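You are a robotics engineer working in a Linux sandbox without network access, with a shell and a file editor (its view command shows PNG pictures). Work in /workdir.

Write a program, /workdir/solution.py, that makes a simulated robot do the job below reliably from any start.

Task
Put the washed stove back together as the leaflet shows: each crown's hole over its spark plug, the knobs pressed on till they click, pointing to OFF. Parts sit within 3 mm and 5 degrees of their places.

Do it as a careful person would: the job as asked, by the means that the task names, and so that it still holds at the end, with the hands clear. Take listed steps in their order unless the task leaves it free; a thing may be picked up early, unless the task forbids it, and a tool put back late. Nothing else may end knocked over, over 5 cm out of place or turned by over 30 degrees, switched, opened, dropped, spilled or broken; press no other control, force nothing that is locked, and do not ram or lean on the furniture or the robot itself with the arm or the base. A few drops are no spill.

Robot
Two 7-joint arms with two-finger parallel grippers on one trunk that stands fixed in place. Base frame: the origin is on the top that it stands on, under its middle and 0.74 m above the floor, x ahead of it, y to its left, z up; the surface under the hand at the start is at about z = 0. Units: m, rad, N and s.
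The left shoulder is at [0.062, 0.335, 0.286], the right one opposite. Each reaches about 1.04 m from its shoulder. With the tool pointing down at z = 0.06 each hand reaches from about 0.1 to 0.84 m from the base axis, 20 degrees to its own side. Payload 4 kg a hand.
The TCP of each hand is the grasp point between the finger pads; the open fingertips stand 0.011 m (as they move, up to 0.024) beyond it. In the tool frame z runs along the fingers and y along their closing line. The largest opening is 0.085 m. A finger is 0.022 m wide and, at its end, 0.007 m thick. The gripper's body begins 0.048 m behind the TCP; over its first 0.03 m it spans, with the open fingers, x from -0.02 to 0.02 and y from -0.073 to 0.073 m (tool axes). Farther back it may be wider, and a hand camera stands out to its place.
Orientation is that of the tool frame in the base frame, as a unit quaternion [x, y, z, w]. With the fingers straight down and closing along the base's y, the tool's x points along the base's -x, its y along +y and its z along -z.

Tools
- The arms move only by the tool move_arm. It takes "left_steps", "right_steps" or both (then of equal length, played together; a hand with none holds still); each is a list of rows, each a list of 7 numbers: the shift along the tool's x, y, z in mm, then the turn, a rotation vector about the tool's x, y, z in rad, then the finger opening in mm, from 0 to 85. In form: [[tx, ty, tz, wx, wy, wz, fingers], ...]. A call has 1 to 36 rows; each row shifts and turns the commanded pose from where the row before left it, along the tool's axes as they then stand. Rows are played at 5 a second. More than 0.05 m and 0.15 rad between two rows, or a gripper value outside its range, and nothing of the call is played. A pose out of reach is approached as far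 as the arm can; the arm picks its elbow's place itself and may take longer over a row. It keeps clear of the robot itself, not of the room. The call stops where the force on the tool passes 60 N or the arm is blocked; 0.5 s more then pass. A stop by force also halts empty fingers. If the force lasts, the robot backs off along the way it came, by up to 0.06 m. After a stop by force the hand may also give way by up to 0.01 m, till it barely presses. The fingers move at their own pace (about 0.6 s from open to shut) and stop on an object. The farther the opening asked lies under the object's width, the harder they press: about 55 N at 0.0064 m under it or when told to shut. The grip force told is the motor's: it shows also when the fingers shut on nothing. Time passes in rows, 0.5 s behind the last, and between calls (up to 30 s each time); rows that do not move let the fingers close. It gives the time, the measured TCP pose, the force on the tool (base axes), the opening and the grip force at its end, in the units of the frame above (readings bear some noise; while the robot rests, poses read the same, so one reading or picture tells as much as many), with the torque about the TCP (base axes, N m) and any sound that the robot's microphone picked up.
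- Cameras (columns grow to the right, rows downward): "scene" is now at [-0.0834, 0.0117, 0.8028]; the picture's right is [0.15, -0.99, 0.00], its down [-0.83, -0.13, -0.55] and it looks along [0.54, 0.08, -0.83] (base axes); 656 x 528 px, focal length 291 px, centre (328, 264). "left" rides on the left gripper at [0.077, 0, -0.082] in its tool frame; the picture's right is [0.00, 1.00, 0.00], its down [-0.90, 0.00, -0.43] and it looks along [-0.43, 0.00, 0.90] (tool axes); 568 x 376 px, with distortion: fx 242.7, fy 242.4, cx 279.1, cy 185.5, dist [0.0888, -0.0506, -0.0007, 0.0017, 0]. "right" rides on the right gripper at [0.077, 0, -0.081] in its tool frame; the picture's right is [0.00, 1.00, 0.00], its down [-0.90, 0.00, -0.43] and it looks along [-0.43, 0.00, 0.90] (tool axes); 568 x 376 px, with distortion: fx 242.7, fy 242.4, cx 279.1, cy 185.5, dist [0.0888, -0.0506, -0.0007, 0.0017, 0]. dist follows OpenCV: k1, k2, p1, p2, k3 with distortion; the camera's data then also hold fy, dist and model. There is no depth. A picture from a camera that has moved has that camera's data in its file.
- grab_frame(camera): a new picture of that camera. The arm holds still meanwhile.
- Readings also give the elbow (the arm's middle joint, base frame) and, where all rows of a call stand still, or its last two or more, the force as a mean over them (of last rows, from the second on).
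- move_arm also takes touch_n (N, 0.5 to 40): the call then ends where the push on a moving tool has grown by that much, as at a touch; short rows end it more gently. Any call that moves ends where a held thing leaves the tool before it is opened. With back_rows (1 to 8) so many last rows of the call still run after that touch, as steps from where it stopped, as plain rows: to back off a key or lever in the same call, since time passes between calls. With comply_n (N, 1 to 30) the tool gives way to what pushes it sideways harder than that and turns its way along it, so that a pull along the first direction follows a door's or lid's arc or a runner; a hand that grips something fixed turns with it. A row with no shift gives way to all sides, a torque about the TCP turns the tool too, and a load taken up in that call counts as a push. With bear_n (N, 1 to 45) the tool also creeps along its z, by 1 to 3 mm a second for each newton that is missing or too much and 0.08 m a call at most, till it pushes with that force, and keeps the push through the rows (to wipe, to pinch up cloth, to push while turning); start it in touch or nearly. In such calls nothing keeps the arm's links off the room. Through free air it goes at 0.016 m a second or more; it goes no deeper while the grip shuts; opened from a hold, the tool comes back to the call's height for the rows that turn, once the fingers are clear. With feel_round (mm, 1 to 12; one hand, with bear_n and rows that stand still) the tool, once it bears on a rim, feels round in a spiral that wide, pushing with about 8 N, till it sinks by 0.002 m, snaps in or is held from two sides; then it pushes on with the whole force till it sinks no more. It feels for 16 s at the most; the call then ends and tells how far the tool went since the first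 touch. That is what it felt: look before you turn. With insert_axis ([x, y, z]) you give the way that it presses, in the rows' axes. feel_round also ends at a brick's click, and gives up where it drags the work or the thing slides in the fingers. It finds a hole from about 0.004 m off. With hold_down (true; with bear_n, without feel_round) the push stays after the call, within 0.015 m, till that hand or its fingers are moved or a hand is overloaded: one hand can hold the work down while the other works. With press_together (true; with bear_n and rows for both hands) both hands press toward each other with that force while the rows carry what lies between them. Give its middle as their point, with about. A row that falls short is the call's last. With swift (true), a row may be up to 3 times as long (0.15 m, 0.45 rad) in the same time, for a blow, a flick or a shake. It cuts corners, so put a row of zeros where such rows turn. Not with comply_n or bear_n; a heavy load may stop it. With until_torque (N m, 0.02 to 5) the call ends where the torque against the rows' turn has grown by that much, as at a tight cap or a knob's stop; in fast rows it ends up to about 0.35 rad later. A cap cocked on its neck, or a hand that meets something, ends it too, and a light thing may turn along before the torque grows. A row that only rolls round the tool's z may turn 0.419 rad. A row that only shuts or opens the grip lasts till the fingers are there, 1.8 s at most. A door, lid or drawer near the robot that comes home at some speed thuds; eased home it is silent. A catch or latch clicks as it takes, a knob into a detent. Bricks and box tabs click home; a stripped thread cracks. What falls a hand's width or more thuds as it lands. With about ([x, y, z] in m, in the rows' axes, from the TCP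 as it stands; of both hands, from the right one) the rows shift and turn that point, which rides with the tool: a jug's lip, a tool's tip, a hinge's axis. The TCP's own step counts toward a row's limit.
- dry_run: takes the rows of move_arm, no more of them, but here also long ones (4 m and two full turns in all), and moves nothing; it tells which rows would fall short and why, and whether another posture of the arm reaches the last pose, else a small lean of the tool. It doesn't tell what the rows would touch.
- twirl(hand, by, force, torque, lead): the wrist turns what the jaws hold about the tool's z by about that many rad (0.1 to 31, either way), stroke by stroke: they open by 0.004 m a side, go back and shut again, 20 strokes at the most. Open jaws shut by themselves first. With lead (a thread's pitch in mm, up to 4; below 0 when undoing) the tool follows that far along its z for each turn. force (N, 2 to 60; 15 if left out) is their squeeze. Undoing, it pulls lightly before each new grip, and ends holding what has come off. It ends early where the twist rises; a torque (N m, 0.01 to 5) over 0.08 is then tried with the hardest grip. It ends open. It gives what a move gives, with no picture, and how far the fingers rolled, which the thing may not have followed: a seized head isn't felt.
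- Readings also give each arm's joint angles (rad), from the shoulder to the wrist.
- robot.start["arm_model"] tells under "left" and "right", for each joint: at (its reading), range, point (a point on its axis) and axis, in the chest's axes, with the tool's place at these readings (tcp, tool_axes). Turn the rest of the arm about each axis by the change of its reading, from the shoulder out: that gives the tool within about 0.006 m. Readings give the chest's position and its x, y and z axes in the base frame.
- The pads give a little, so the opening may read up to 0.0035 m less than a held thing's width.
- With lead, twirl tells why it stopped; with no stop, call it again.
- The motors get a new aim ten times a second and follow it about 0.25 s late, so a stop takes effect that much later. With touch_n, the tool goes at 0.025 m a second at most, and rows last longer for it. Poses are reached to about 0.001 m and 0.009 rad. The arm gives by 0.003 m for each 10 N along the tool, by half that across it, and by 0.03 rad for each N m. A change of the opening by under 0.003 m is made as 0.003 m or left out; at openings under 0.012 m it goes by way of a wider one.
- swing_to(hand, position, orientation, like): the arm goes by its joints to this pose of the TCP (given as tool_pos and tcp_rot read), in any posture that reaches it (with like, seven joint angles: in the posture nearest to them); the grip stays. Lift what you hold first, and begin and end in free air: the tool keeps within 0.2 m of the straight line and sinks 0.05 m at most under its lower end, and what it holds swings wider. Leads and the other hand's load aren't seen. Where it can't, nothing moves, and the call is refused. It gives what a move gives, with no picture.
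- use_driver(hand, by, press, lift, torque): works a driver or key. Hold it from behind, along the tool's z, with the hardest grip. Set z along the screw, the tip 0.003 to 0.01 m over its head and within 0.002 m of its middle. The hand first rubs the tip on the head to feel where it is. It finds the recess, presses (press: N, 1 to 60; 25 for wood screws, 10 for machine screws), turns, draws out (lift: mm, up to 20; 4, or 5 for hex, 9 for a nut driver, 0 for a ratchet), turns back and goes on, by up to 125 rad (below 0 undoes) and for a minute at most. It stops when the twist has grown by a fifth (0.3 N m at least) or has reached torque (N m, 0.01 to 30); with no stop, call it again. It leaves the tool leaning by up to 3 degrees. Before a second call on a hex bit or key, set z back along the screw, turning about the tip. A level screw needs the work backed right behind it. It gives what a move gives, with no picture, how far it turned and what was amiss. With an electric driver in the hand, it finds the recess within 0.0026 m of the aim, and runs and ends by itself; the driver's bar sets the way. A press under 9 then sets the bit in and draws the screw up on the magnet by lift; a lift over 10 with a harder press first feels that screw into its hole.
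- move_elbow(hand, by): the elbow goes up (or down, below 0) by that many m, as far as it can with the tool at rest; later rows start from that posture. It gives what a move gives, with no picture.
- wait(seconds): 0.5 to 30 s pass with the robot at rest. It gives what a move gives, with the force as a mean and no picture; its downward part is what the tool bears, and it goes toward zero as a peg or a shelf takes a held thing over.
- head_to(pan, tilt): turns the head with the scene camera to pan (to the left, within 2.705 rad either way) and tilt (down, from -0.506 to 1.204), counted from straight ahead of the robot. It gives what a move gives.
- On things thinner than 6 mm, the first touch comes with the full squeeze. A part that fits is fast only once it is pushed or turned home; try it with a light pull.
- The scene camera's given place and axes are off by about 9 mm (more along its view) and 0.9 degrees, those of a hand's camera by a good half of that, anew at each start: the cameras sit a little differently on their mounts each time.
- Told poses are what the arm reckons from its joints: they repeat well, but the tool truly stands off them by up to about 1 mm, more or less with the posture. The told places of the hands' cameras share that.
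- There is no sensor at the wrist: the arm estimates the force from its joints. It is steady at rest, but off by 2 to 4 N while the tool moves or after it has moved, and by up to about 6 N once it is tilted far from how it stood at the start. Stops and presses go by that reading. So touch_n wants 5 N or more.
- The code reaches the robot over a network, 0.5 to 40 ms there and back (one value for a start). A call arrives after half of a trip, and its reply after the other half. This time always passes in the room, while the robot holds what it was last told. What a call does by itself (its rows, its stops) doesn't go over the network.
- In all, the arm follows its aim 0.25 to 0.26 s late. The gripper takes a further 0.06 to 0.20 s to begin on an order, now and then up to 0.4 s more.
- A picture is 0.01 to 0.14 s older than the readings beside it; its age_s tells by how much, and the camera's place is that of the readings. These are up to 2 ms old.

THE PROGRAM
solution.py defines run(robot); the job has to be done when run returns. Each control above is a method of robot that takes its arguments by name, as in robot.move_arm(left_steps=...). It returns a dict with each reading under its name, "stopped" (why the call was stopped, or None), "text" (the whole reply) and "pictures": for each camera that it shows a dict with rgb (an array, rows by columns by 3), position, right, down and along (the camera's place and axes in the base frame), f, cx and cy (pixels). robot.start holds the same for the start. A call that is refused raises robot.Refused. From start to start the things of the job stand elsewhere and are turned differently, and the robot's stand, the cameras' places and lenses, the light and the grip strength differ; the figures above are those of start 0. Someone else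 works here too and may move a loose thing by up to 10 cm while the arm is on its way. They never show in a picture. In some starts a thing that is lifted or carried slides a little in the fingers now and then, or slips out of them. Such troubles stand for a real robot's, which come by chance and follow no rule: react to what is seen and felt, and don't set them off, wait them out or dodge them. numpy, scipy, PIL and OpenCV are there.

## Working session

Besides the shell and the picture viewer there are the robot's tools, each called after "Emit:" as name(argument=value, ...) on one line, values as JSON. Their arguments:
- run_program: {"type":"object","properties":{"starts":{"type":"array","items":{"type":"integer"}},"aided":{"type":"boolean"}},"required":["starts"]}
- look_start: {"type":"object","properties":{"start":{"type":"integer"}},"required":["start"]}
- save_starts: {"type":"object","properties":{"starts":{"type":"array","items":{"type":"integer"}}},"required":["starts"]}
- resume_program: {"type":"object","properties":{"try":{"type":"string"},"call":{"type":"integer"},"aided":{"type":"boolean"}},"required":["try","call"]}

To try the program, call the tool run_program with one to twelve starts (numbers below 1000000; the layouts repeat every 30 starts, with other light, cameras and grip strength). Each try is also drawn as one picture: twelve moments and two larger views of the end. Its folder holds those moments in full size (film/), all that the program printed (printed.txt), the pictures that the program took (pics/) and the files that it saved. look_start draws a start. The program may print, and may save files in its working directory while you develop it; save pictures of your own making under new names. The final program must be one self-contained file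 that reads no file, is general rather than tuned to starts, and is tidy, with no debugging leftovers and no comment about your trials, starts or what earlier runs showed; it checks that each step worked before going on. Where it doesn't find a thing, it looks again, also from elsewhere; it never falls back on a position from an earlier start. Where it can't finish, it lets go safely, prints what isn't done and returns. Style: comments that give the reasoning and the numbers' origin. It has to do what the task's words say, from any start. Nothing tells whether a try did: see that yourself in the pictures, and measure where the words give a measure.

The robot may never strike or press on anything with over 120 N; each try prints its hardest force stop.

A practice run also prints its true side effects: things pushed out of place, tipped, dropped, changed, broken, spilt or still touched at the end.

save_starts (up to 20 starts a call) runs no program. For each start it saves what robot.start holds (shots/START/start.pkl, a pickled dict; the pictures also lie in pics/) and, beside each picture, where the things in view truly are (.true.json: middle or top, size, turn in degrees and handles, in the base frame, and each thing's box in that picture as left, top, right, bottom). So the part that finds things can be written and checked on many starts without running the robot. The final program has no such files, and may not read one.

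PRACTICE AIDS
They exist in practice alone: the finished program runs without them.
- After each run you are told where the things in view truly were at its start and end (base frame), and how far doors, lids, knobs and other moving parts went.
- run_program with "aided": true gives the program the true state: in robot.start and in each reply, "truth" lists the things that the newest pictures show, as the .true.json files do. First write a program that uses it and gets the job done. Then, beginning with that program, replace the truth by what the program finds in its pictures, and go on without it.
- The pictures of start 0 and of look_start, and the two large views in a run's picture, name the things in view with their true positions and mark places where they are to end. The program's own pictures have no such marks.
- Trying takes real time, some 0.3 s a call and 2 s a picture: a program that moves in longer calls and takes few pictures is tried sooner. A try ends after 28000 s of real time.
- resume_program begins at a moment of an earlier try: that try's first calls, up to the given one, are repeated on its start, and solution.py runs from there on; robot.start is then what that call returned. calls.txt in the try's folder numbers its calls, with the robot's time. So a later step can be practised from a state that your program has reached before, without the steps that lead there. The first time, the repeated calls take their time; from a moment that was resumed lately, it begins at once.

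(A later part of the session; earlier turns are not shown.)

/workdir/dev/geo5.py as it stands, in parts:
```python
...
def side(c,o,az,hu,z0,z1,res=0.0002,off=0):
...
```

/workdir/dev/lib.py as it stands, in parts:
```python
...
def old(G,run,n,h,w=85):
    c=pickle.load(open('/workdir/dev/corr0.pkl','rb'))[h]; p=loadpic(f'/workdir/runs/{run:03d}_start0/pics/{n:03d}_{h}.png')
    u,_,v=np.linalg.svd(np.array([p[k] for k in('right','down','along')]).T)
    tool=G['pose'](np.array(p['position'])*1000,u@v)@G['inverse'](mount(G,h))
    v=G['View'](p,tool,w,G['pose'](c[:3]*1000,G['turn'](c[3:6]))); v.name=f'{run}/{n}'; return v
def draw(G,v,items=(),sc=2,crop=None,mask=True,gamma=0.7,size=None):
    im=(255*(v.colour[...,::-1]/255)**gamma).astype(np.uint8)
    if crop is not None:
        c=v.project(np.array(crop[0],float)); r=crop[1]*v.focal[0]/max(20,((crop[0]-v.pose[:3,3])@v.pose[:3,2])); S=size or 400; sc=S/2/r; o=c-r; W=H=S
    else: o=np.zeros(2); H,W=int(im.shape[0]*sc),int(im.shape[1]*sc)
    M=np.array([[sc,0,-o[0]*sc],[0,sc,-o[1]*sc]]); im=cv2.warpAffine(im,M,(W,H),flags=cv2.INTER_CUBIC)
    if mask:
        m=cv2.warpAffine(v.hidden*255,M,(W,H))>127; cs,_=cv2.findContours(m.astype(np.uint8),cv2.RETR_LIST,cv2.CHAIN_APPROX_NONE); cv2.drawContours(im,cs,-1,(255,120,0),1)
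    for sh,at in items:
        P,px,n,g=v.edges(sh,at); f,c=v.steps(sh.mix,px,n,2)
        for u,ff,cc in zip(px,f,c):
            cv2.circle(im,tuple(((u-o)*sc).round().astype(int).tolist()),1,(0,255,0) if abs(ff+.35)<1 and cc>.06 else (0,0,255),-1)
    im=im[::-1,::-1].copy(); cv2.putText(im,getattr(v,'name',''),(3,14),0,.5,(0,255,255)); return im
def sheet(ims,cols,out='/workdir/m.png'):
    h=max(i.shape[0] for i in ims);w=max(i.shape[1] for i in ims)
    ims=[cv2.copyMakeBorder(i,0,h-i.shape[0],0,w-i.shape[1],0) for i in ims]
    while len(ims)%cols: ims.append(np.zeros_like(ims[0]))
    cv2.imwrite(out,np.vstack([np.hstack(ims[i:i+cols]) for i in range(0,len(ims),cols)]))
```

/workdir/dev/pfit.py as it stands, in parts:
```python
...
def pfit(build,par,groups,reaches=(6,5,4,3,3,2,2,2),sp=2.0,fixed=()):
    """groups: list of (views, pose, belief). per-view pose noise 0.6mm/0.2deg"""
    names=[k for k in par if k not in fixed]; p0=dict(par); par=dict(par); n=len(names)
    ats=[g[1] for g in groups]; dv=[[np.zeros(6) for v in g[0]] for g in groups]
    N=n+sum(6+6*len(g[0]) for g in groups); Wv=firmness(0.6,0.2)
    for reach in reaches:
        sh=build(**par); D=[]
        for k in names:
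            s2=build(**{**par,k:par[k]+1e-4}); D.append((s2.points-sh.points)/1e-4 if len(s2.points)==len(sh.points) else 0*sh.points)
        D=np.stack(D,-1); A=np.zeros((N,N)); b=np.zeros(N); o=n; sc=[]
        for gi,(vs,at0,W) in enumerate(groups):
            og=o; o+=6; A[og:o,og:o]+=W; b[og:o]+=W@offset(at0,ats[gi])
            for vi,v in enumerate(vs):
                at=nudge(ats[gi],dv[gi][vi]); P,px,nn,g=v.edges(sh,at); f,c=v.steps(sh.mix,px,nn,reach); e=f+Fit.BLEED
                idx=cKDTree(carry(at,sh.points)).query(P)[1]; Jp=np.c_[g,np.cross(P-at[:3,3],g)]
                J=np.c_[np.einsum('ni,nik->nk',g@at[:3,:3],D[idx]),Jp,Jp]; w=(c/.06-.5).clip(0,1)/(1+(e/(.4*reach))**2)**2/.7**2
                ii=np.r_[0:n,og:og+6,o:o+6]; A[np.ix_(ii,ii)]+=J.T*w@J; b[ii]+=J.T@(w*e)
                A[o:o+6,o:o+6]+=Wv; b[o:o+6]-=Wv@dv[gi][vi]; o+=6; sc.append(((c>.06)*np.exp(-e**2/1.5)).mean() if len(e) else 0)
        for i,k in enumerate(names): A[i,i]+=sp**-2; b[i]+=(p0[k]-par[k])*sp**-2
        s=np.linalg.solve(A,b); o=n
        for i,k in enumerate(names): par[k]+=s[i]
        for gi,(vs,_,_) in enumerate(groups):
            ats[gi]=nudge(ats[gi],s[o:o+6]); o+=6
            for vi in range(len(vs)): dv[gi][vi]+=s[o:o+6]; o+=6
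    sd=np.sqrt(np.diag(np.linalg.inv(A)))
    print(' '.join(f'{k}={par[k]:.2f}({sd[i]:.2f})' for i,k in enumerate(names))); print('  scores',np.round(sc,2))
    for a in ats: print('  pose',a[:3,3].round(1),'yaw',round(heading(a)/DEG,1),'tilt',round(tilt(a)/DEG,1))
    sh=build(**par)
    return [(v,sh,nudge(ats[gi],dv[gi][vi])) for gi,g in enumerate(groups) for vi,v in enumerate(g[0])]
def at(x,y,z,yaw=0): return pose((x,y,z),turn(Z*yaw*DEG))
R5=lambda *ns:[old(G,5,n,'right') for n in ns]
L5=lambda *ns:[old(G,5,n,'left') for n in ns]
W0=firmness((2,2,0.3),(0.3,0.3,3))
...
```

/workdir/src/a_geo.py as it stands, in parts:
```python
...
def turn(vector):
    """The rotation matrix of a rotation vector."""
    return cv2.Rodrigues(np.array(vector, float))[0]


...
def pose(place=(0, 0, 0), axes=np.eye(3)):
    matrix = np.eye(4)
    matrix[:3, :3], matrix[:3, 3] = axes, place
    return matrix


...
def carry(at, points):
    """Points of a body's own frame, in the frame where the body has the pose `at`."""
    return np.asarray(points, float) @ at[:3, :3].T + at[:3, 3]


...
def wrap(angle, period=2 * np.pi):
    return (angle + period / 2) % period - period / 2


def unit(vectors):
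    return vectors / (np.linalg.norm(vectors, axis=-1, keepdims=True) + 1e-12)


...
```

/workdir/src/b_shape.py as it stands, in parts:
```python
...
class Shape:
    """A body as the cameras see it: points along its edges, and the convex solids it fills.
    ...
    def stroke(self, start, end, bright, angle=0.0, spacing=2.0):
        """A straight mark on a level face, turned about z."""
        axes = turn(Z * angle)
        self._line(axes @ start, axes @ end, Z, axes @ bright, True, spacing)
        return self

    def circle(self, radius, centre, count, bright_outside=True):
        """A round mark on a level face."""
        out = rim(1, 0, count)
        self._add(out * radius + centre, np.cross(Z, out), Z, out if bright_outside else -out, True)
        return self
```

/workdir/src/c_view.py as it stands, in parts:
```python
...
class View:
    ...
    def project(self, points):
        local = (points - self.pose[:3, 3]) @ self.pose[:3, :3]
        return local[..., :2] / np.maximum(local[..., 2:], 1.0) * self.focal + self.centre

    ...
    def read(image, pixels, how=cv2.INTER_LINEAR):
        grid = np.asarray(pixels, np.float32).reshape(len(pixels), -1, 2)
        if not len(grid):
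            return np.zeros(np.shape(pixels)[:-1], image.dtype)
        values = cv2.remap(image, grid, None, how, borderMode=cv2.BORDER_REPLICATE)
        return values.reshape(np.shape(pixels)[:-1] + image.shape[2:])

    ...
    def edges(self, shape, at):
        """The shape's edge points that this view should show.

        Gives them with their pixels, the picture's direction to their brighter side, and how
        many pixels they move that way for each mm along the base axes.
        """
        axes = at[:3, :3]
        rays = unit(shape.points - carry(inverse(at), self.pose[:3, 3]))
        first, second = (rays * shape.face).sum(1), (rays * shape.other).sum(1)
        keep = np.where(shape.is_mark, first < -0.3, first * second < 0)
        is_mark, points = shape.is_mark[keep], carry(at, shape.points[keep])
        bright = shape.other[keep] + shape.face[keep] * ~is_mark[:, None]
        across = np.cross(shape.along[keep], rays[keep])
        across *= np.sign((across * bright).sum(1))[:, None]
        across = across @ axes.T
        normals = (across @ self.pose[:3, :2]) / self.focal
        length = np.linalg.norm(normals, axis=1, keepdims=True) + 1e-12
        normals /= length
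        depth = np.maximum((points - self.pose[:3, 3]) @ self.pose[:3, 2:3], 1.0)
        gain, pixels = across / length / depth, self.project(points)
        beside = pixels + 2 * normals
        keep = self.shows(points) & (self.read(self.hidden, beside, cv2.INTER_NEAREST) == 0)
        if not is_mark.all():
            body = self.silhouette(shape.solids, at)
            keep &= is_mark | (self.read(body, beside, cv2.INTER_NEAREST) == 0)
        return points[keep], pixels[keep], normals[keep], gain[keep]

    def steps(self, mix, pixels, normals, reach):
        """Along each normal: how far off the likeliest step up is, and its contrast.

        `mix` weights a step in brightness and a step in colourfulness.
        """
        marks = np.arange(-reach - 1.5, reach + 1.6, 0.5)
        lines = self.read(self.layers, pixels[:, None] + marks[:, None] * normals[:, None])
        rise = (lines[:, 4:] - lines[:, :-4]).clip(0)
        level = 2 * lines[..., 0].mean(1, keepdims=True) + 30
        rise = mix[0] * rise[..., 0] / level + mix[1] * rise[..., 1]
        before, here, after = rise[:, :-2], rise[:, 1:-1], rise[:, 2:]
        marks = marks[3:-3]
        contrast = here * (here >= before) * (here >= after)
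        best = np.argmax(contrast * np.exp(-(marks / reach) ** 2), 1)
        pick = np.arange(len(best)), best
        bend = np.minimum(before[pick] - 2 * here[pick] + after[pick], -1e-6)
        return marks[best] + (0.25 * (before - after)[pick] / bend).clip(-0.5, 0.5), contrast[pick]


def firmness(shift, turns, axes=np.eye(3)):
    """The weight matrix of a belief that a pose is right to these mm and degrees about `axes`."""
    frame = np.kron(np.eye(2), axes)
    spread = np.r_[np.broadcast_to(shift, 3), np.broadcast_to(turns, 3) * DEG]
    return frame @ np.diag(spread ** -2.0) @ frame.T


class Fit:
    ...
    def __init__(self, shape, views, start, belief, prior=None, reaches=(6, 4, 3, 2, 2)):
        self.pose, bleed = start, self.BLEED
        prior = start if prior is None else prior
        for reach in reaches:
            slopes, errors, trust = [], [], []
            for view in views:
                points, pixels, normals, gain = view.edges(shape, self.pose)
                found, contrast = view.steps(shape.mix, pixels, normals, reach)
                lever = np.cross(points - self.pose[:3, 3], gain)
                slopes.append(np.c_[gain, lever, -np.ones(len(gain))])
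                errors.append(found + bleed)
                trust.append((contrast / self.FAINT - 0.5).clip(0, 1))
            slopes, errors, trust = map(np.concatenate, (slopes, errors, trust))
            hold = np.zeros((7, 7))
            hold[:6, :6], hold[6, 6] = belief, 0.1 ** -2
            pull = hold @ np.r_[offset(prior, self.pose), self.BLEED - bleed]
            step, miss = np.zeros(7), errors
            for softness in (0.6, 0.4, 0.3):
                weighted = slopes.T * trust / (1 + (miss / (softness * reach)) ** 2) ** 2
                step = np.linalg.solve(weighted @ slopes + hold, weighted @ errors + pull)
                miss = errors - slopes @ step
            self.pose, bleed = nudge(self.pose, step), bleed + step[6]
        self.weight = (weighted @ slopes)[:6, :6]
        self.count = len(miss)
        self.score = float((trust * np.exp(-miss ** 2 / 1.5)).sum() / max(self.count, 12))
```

View /workdir/m.png

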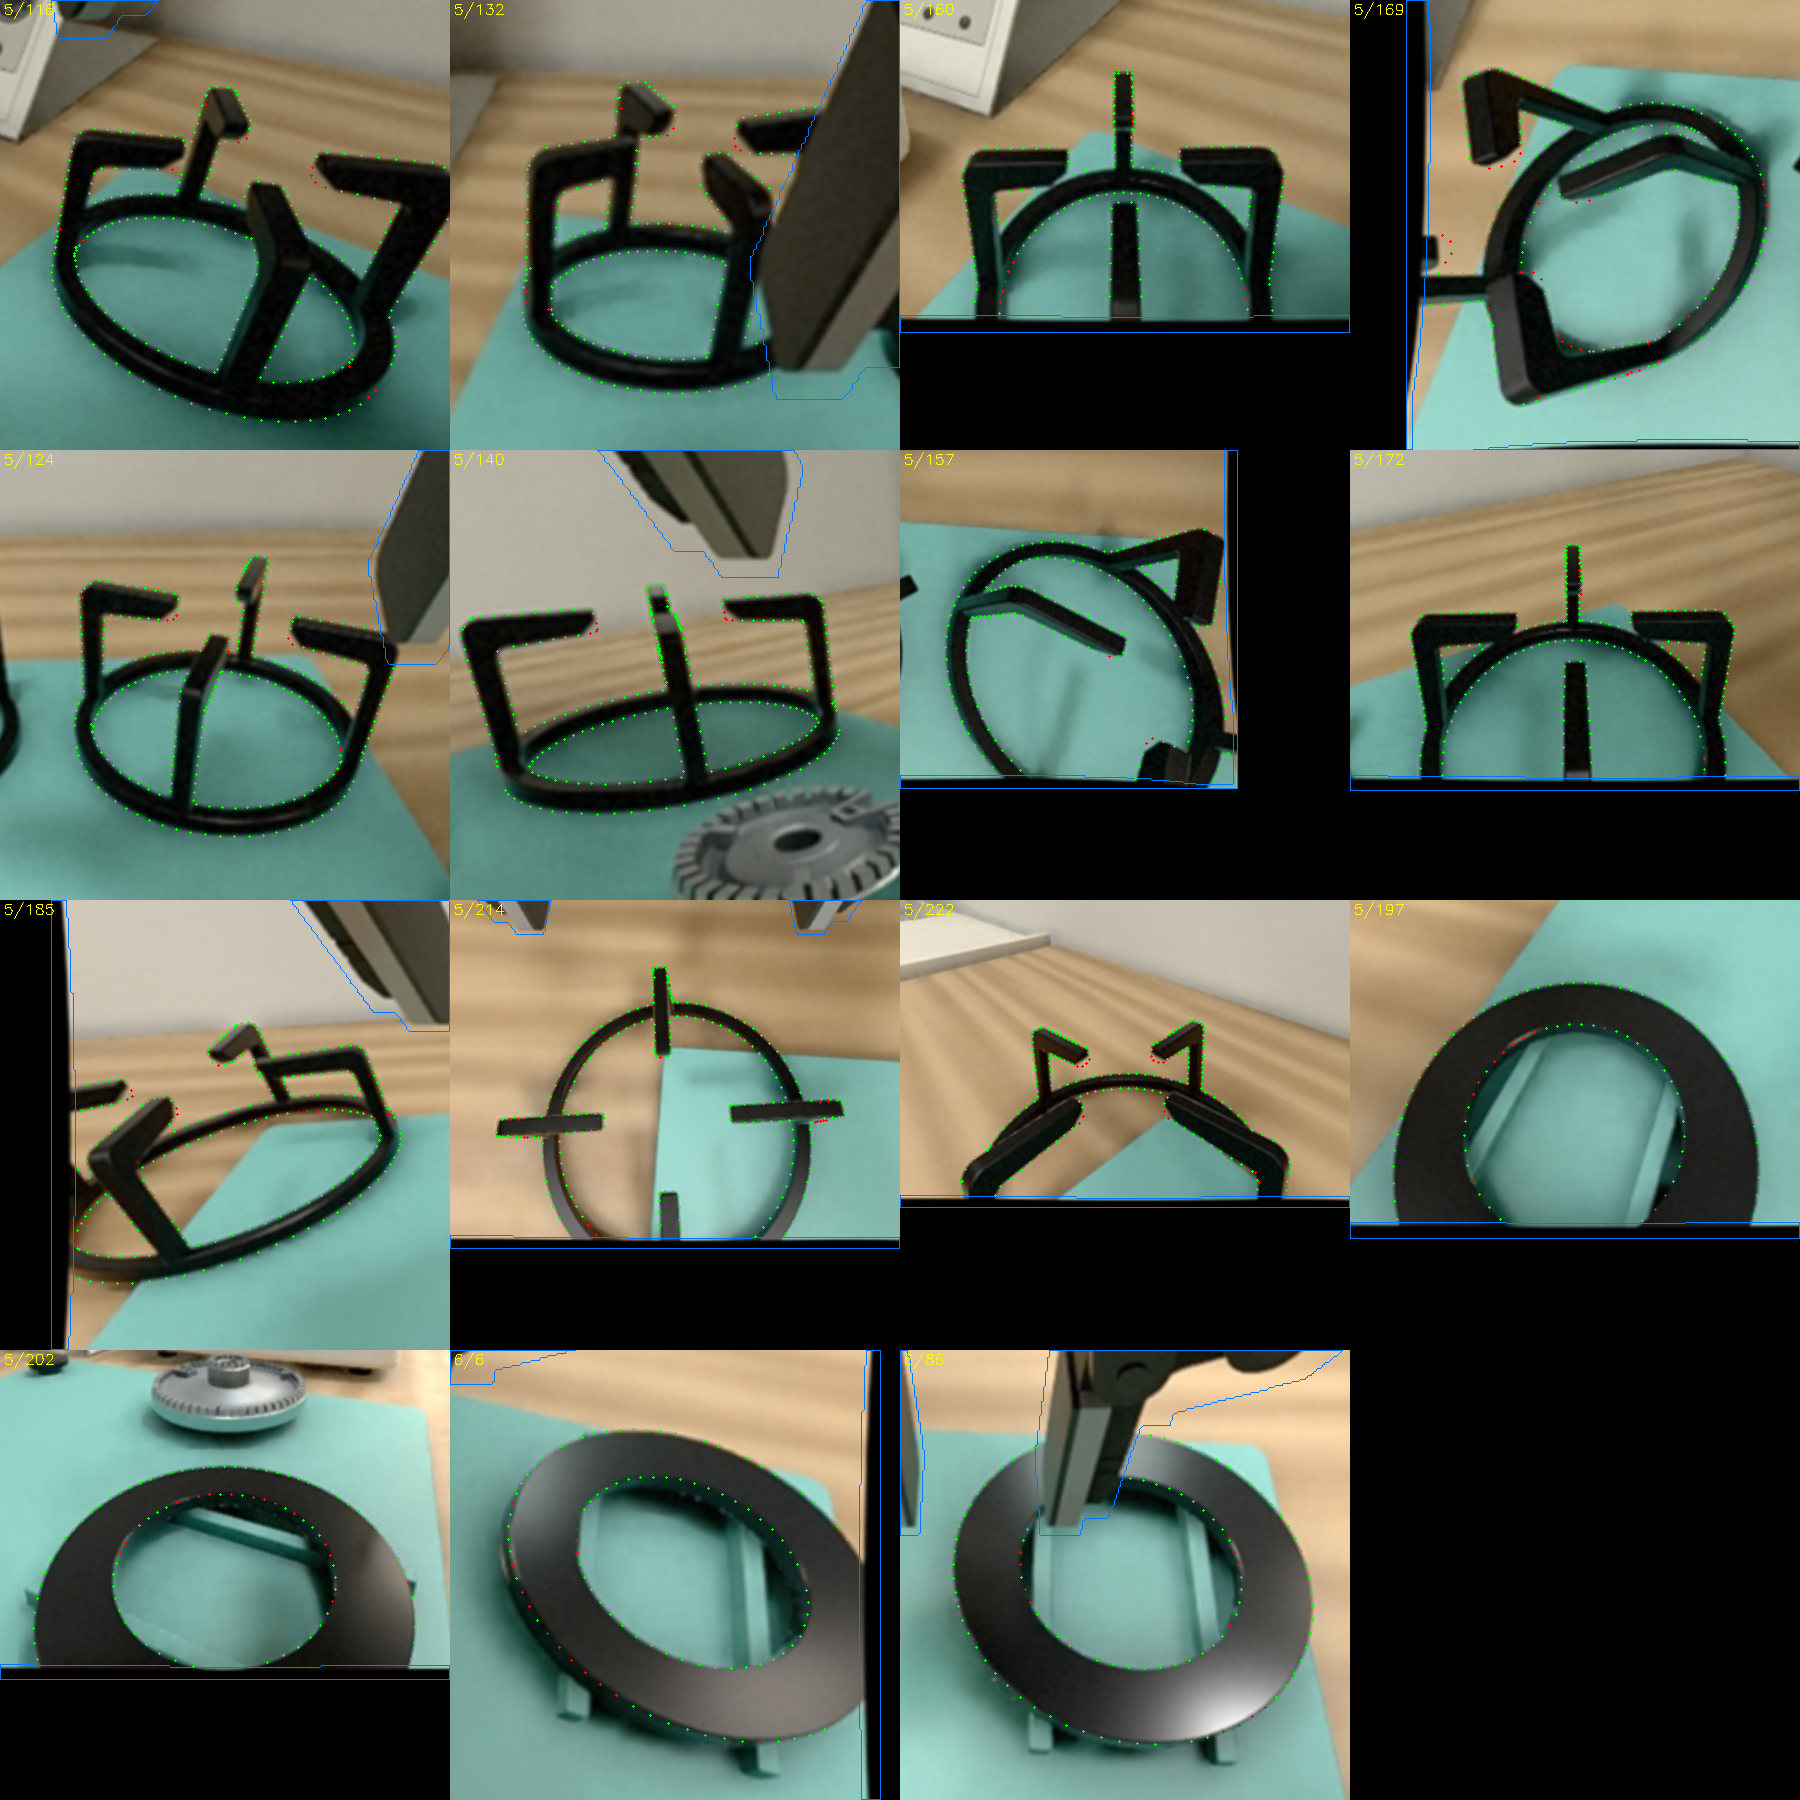

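```bash
cd /workdir/dev; cat > t7.py <<'E'
from pfit import *
def crown(N,r1,top,gap,rad,lw,ll,fw,fb,fr,hr,hz,lz,fz):
    s=Shape(); pitch=2*np.pi/N
    for k in range(2,N-1):
        for sg in(-1,1):
            s.stroke((r1-rad+.5,sg*gap/2*-1,top),(r1-.5,sg*gap/2*-1,top),-sg*Y,(k+sg*.5)*pitch,1.6)
        if abs(abs(wrap(k*pitch))-2*np.pi/3)*r1>3.5: s.stroke((r1-rad,-1,top),(r1-rad,1,top),X,k*pitch)
    for a in(-120*DEG,120*DEG):
        for sg in(-1,1): s.stroke((r1-ll,sg*lw,lz),(r1-rad,sg*lw,lz),-sg*Y,a,1.3)
        s.stroke((r1-ll,-lw,lz),(r1-ll,lw,lz),X,a,1.3)
    for sg in(-1,1):
        for e in(-1,1): s.stroke((fr,0+e*fb,fz),(r1-2*(e>0)*2,e*fb,fz),-e*Y,sg*np.arcsin(fw/r1),1.3)
    return s.circle(hr,Z*hz,24)
ims=[]
for N,r1,top,fr,hr,hz,vs,a in ((26,22.2,22,9.7,4.5,18,R5(112,116,128,136)+[old(G,6,33,'right',61)],at(342,-175,8,62)),(32,26,24,11.5,5,20,R5(120,124,128,136)+[old(G,6,33,'right',61)],at(333,-296,8,-97)),(60,48.7,22.5,32,7.5,38,L5(182,185,194,197)+[old(G,6,6,'left',45)],at(333,410,8,-19))):
    b=lambda **k: crown(N,**k)
    res=pfit(b,dict(r1=r1,top=top,gap=1.6,rad=4,lw=2.15,ll=10,fw=5.7,fb=1.1,fr=fr,hr=hr,hz=hz,lz=top,fz=top),[(vs,a,W0)],reaches=(3,3,2,2,2,2,2,2),fixed=('fr',),sp=1)
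    ims+=[draw(G,v,[(s,a)],crop=(a[:3,3]+Z*22,r1*1.2),size=450) for v,s,a in res[:2]+res[-2:]]
    res=pfit(lambda R,z:Shape((0,.6)).circle(R,Z*z,60),dict(R=r1,z=top),[(vs,res[0][2],firmness(.5,.3))])
sheet(ims,4)
E
python3 t7.py
```

```text
r1=22.44(0.57) top=21.43(0.39) gap=1.96(0.04) rad=3.96(0.57) lw=1.36(0.05) ll=9.83(0.58) fw=5.58(0.15) fb=0.63(0.04) hr=4.63(0.04) hz=19.36(0.39) lz=21.35(0.39) fz=21.42(0.40)
  scores [0.92 0.88 0.88 0.88 0.92]
  pose [ 342.3 -175.     8. ] yaw 62.1 tilt 0.0
R=22.57(0.10) z=21.14(0.67)
  scores [0.91 0.58 0.45 0.5  0.68]
  pose [ 342.4 -174.9    8.1] yaw 62.1 tilt 0.3
r1=26.16(0.58) top=23.41(0.38) gap=1.90(0.03) rad=3.95(0.58) lw=1.44(0.04) ll=9.89(0.58) fw=5.70(0.13) fb=0.63(0.03) hr=5.76(0.04) hz=21.41(0.39) lz=23.34(0.39) fz=23.37(0.38)
  scores [0.91 0.88 0.83 0.89 0.93]
  pose [ 333.9 -295.7    8. ] yaw -97.2 tilt 0.1
R=26.22(0.11) z=23.14(0.66)
  scores [0.93 0.53 0.36 0.5  0.71]
  pose [ 334.  -295.8    7.8] yaw -97.2 tilt 0.3
r1=48.65(0.58) top=22.86(0.40) gap=2.00(0.07) rad=4.19(0.58) lw=1.72(0.08) ll=9.84(0.58) fw=5.82(0.09) fb=0.73(0.04) hr=7.44(0.07) hz=39.43(0.46) lz=21.84(0.45) fz=21.56(0.43)
  scores [0.38 0.33 0.41 0.46 0.45]
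  pose [333.4 410.3   8. ] yaw -18.9 tilt 0.4
R=48.75(0.18) z=22.15(0.67)
  scores [0.8  0.84 0.75 0.86 0.78]
  pose [332.7 410.    7.4] yaw -19.1 tilt 0.2
```

View /workdir/m.png

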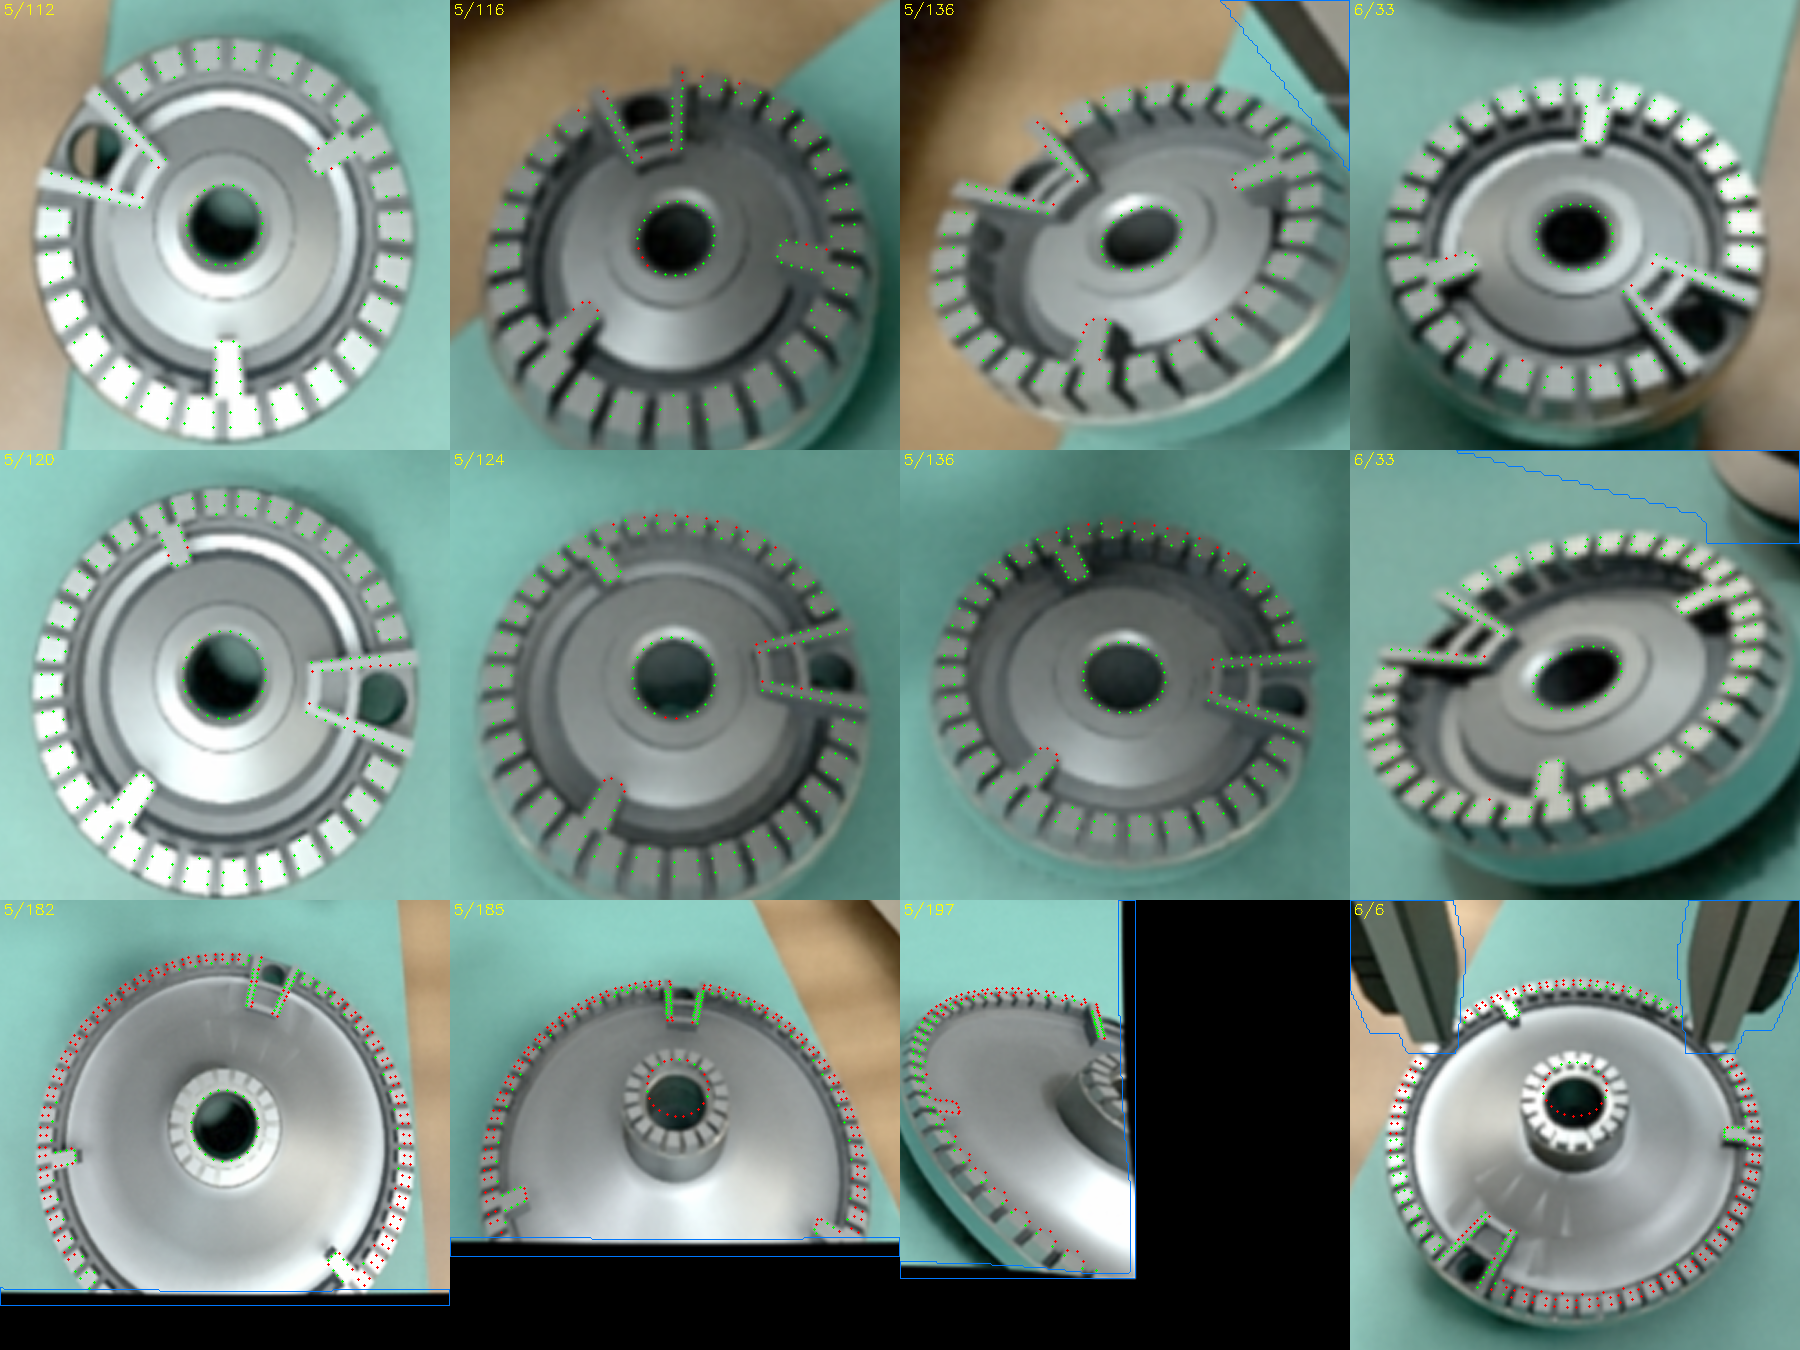

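```bash
cd /workdir/dev; cat > t8.py <<'E'
from pfit import *
ims=[]
for v in L5(182,185)+[old(G,6,6,'left',45)]:
    f=Fit(Shape((0,.6)).circle(48.75,Z*22,60),[v],at(333,410,8,-19),firmness((3,3,.5),(.3,.3,.1))); print(f.pose[:3,3],f.score)
    a,r=np.meshgrid(np.arange(-900,900)/5*DEG,np.arange(52,30,-.2))
    uv=v.project(carry(f.pose,np.stack([r*np.cos(a),r*np.sin(a),22+0*a],-1))).astype(np.float32)
    im=cv2.remap(v.colour[...,::-1].astype(np.uint8),uv[...,0],uv[...,1],cv2.INTER_CUBIC)
    g=im[20:32].mean((0,2)); g-=g.mean(); F=[abs((g*np.exp(1j*n*a[0])).sum()) for n in range(45,75)]; n=45+int(np.argmax(F)); print(n,np.round(F/max(F),1),np.angle((g*np.exp(1j*n*a[0])).sum())/DEG)
    for k in range(60): cv2.line(im,(k*30,0),(k*30,10),(0,0,255))
    ims.append(im)
sheet(ims,1)
E
python3 t8.py
```

```text
[332.24337276 410.09102481   7.463844  ] 0.7040724587203883
58 [0.  0.1 0.1 0.1 0.1 0.1 0.1 0.1 0.1 0.1 0.3 0.4 0.2 1.  0.2 0.4 0.1 0.
 0.1 0.1 0.  0.  0.1 0.  0.1 0.  0.  0.  0.  0. ] 19.114784505308783
[332.04240595 409.8752824    7.89332084] 0.8292061468171246
59 [0.1 0.1 0.1 0.1 0.1 0.1 0.1 0.2 0.2 0.1 0.2 0.6 0.7 0.7 1.  0.2 0.3 0.2
 0.1 0.1 0.1 0.1 0.1 0.1 0.1 0.1 0.1 0.1 0.1 0.1] 27.581202523850138
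[333.39472966 410.3692786    8.06202252] 0.7211723057587649
58 [0.  0.  0.1 0.1 0.  0.1 0.1 0.  0.  0.1 0.1 0.3 0.2 1.  0.1 0.2 0.1 0.1
 0.  0.  0.1 0.1 0.  0.  0.1 0.  0.  0.1 0.1 0. ] 18.365473274625803
```

View /workdir/m.png

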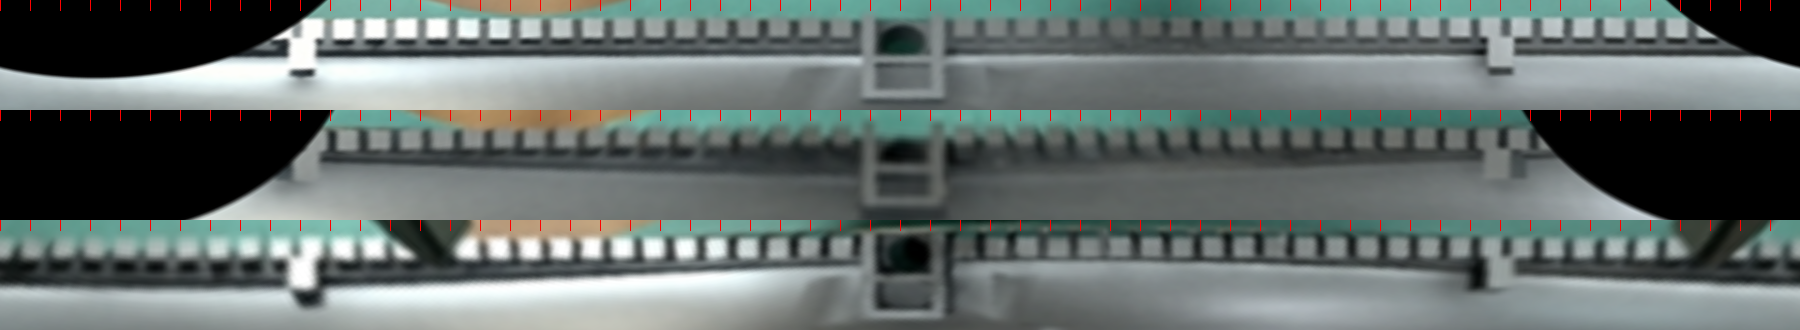

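```bash
cd /workdir
cat > src/b_shape.py <<'E'
# -------------------------------------------------------------------------------- shape models

# How much a step up in brightness, and one in colourfulness, count as an edge.
GREY, COLOUR, EITHER, COLOURED_INSIDE = (1.0, 0.0), (0.0, 0.6), (1.0, 0.4), (0.5, -0.5)


class Shape:
    """A body as the cameras see it: points along its edges, and the convex solids it fills.

    An edge point is either on a crease of a dark body, which shows only while it lies on the
    body's outline, or on a mark, a step in brightness that shows whenever its face does.
    """

    def __init__(self):
        self.solids = []
        self.points, self.along, self.face, self.other = (np.zeros((0, 3)) for _ in range(4))
        self.mix, self.is_mark = np.zeros((0, 2)), np.zeros(0, bool)

    def _add(self, points, along, face, other, is_mark, mix=GREY):
        """`other` is a crease's second face, or the way to a mark's brighter side."""
        new = np.broadcast_arrays(points, along, face, other)
        old = self.points, self.along, self.face, self.other
        self.points, self.along, self.face, self.other = map(np.vstack, zip(old, new))
        self.mix = np.vstack([self.mix, np.tile(mix, (len(points), 1))])
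        self.is_mark = np.r_[self.is_mark, np.full(len(points), is_mark)]

    def _line(self, start, end, spacing, *look):
        count = max(1, round(np.linalg.norm(end - start) / spacing))
        points = start + (np.arange(count)[:, None] + 0.5) / count * (end - start)
        self._add(points, unit(end - start), *look)

    @staticmethod
    def _sides(profile):
        """The outward normals of a counter-clockwise polygon's sides."""
        steps = np.roll(profile, -1, 0) - profile
        return unit(steps[:, ::-1] * (1, -1))

    def fill(self, profile, centre=(0, 0, 0)):
        """A solid turned about z from a convex, counter-clockwise (radius, height) polygon."""
        spokes = np.stack([rim(radius, height, 24) + centre for radius, height in profile], 1)
        if min(radius for radius, _ in profile) > 0:
            self.solids += list(np.concatenate([spokes, np.roll(spokes, 1, 0)], 1))
        else:
            self.solids.append(spokes.reshape(-1, 3))
        return self

    def turned(self, profile, count, centre=(0, 0, 0), mix=GREY):
        """Such a solid, with its outline."""
        sides, out = self._sides(np.array(profile, float)), rim(1, 0, count)
        for i, (radius, height) in enumerate(profile):
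            if radius > 0:
                faces = [out * sides[k, 0] + Z * sides[k, 1] for k in (i - 1, i)]
                self._add(out * radius + Z * height + centre, np.cross(Z, out), *faces, False, mix)
        return self.fill(profile, centre)

    def post(self, radius, height, centre, mix):
        """An upright pin, with the outline of its flanks."""
        out = rim(1, 0, 16)
        for before, after in zip(np.roll(out, 1, 0), out):
            foot = centre + unit(before + after) * radius
            self._line(foot, foot + Z * height, 1.5, before, after, False, mix)
        return self.fill([(0, 0), (radius, 0), (radius, height), (0, height)], centre)

    def slab(self, profile, thickness, angle=0.0, spacing=3.0):
        """A plate cut to a convex, counter-clockwise (x, z) polygon and turned about z."""
        axes = turn(Z * angle)
        plane, across = axes[:, ::2].T, axes[:, 1]
        profile = np.array(profile, float)
        tips, sides, half = profile @ plane, self._sides(profile) @ plane, across * thickness / 2
        for i, tip in enumerate(tips):
            self._line(tip - half, tip + half, spacing, sides[i - 1], sides[i], False)
            for sign in (-1, 1):
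                self._line(tips[i - 1] + sign * half, tip + sign * half, spacing,
                           sides[i - 1], sign * across, False)
        self.solids.append(np.vstack([tips - half, tips + half]))
        return self

    def stroke(self, start, end, bright, angle=0.0, spacing=1.5):
        """A straight mark on a level face, turned about z."""
        axes = turn(Z * angle)
        self._line(axes @ start, axes @ end, spacing, Z, axes @ bright, True)
        return self

    def circle(self, radius, centre, count, mix=GREY, bright_outside=True):
        """A round mark on a level face."""
        out = rim(1, 0, count)
        self._add(out * radius + centre, np.cross(Z, out), Z, out if bright_outside else -out,
                  True, mix)
        return self


E
python3 - <<'E'
s=open('/workdir/src/c_view.py').read()
s=s.replace('''        Gives them with their pixels, the picture's direction to their brighter side, and how
        many pixels they move that way for each mm along the base axes.''','''        Gives their numbers, their pixels, the picture's direction to their brighter side, and
        how many pixels they move that way for each mm along the base axes.''')
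s=s.replace('''        keep = np.where(shape.is_mark, first < -0.3, first * second < 0)
        is_mark, points = shape.is_mark[keep], carry(at, shape.points[keep])
        bright = shape.other[keep] + shape.face[keep] * ~is_mark[:, None]
        across = np.cross(shape.along[keep], rays[keep])''','''        index = np.flatnonzero(np.where(shape.is_mark, first < -0.3, first * second < 0))
        is_mark, points = shape.is_mark[index], carry(at, shape.points[index])
        bright = shape.other[index] + shape.face[index] * ~is_mark[:, None]
        across = np.cross(shape.along[index], rays[index])''')
s=s.replace('return points[keep], pixels[keep]','return index[keep], pixels[keep]')
s=s.replace('''        rise = (lines[:, 4:] - lines[:, :-4]).clip(0)
        level = 2 * lines[..., 0].mean(1, keepdims=True) + 30
        rise = mix[0] * rise[..., 0] / level + mix[1] * rise[..., 1]
''','''        lines[..., 0] /= 2 * lines[..., 0].mean(1, keepdims=True) + 30
        rise = ((lines[:, 4:] - lines[:, :-4]) * mix[:, None]).clip(0).sum(2)
''')
s=s.replace('''        """Along each normal: how far off the likeliest step up is, and its contrast.

        `mix` weights a step in brightness and a step in colourfulness.
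        """''','''        """Along each normal: how far off the likeliest step is, and its contrast."""''')
s=s.replace('''                points, pixels, normals, gain = view.edges(shape, self.pose)
                found, contrast = view.steps(shape.mix, pixels, normals, reach)
                lever = np.cross(points - self.pose[:3, 3], gain)''','''                index, pixels, normals, gain = view.edges(shape, self.pose)
                found, contrast = view.steps(shape.mix[index], pixels, normals, reach)
                lever = np.cross(shape.points[index] @ self.pose[:3, :3].T, gain)''')
s=s.replace('''        grid = np.asarray(pixels, np.float32).reshape(len(pixels), -1, 2)
        if not len(grid):
            return np.zeros(np.shape(pixels)[:-1], image.dtype)
        values = cv2.remap(image, grid, None, how, borderMode=cv2.BORDER_REPLICATE)
        return values.reshape(np.shape(pixels)[:-1] + image.shape[2:])''','''        size = pixels.shape[:-1] + image.shape[2:]
        if not pixels.size:
            return np.zeros(size, image.dtype)
        grid = pixels.astype(np.float32).reshape(len(pixels), -1, 2).clip(-1, 9999)
        return cv2.remap(image, grid, None, how, borderMode=cv2.BORDER_REPLICATE).reshape(size)''')
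open('/workdir/src/c_view.py','w').write(s)
s=open('/workdir/dev/lib.py').read()
s=s.replace('f,c=v.steps(sh.mix,px,n,2)','f,c=v.steps(sh.mix[P],px,n,2)'); open('/workdir/dev/lib.py','w').write(s)
s=open('/workdir/dev/pfit.py').read()
s=s.replace('P,px,nn,g=v.edges(sh,at); f,c=v.steps(sh.mix,px,nn,reach)','idx,px,nn,g=v.edges(sh,at); P=carry(at,sh.points[idx]); f,c=v.steps(sh.mix[idx],px,nn,reach)').replace('idx=cKDTree(carry(at,sh.points)).query(P)[1]; ','')
open('/workdir/dev/pfit.py','w').write(s)
E
cd dev; sed -i 's/(60,48.7,22.5,32,7.5,38/(58,48.7,22,32,7.5,37/; s/Shape((0,.6)).circle(R,Z\*z,60)/Shape().circle(R,Z*z,60,COLOUR)/' t7.py; python3 t7.py | tail -6
cat > t9.py <<'E'
from pfit import *
def stove(yL,yM,RL,RS,RM,zb,oL,oS,oM,iL,iS,iM,zc,xd,rd,xs,rs):
    s=Shape()
    for y,R,o,i in((yL,RL,oL,iL),(0,RS,oS,iS),(yM,RM,oM,iM)):
        s.turned([(0,0),(R,0),(R,zb),(0,9)],80,Y*y).circle(i,(0,y,zc),32).circle(o,(0,y,zc),32,bright_outside=False).circle(rd,(xd,y,0),12,(1,-.5)).post(rs,11,np.array((xs,y,3)),COLOURED_INSIDE)
    return s
p=dict(yL=132,yM=-121,RL=65,RS=40,RM=52,zb=2.9,oL=22.9,oS=14.7,oM=17.8,iL=17.75,iS=9.76,iM=12.72,zc=17.1,xd=-101.5,rd=1.4,xs=-128,rs=3)
vs=L5(27,29,32,34,37,39,41,43,46,48,50,53,55,57,64,71,78,83)
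res=pfit(stove,p,[(vs,at(396,80.6,64.5,1),firmness(2,.3)),(R5(89,91,94,96,98,101,103,105,107),at(396,80.6,64.5,1),firmness(2,.3))])
ims=[draw(G,v,[(s,a)],sc=1.5) for v,s,a in (res[12],res[14],res[16],res[20])]
v,s,a=res[0]
for v in R5(116)+L5(189)+[old(G,6,324,'right',12.9)]:
    for y in(-121,132):
        im=draw(G,v,[],crop=(carry(a,(-128,y,8)),16),size=284); ims.append(im)
sheet(ims[:4]+[np.hstack(ims[4:7]),np.hstack(ims[7:])],2)
E
python3 t9.py
```

```text
r1=48.74(0.58) top=21.59(0.39) gap=2.06(0.03) rad=3.97(0.58) lw=1.75(0.06) ll=9.97(0.58) fw=5.85(0.09) fb=0.74(0.04) hr=7.44(0.07) hz=38.91(0.47) lz=21.53(0.41) fz=21.52(0.40)
  scores [0.92 0.76 0.73 0.76 0.88]
  pose [333.  410.    8.1] yaw -18.7 tilt 0.1
R=48.73(0.18) z=21.82(0.67)
  scores [0.8  0.85 0.65 0.85 0.82]
  pose [332.6 410.    7.7] yaw -18.7 tilt 0.1
yL=131.99(0.16) yM=-121.06(0.14) RL=64.86(0.08) RS=39.82(0.05) RM=51.92(0.07) zb=2.78(0.09) oL=22.31(0.04) oS=14.28(0.03) oM=17.31(0.03) iL=18.17(0.04) iS=10.20(0.03) iM=13.10(0.03) zc=17.33(0.06) xd=-101.48(0.12) rd=1.84(0.03) xs=-127.78(0.15) rs=3.10(0.03)
  scores [0.96 0.96 0.96 0.96 0.95 0.95 0.96 0.96 0.96 0.97 0.91 0.96 0.93 0.86
 0.88 0.87 0.73 0.78 0.96 0.96 0.95 0.96 0.95 0.97 0.96 0.96 0.94]
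  pose [395.8  80.7  64.1] yaw 1.1 tilt 0.1
  pose [397.1  81.6  65.6] yaw 1.2 tilt 0.1
```

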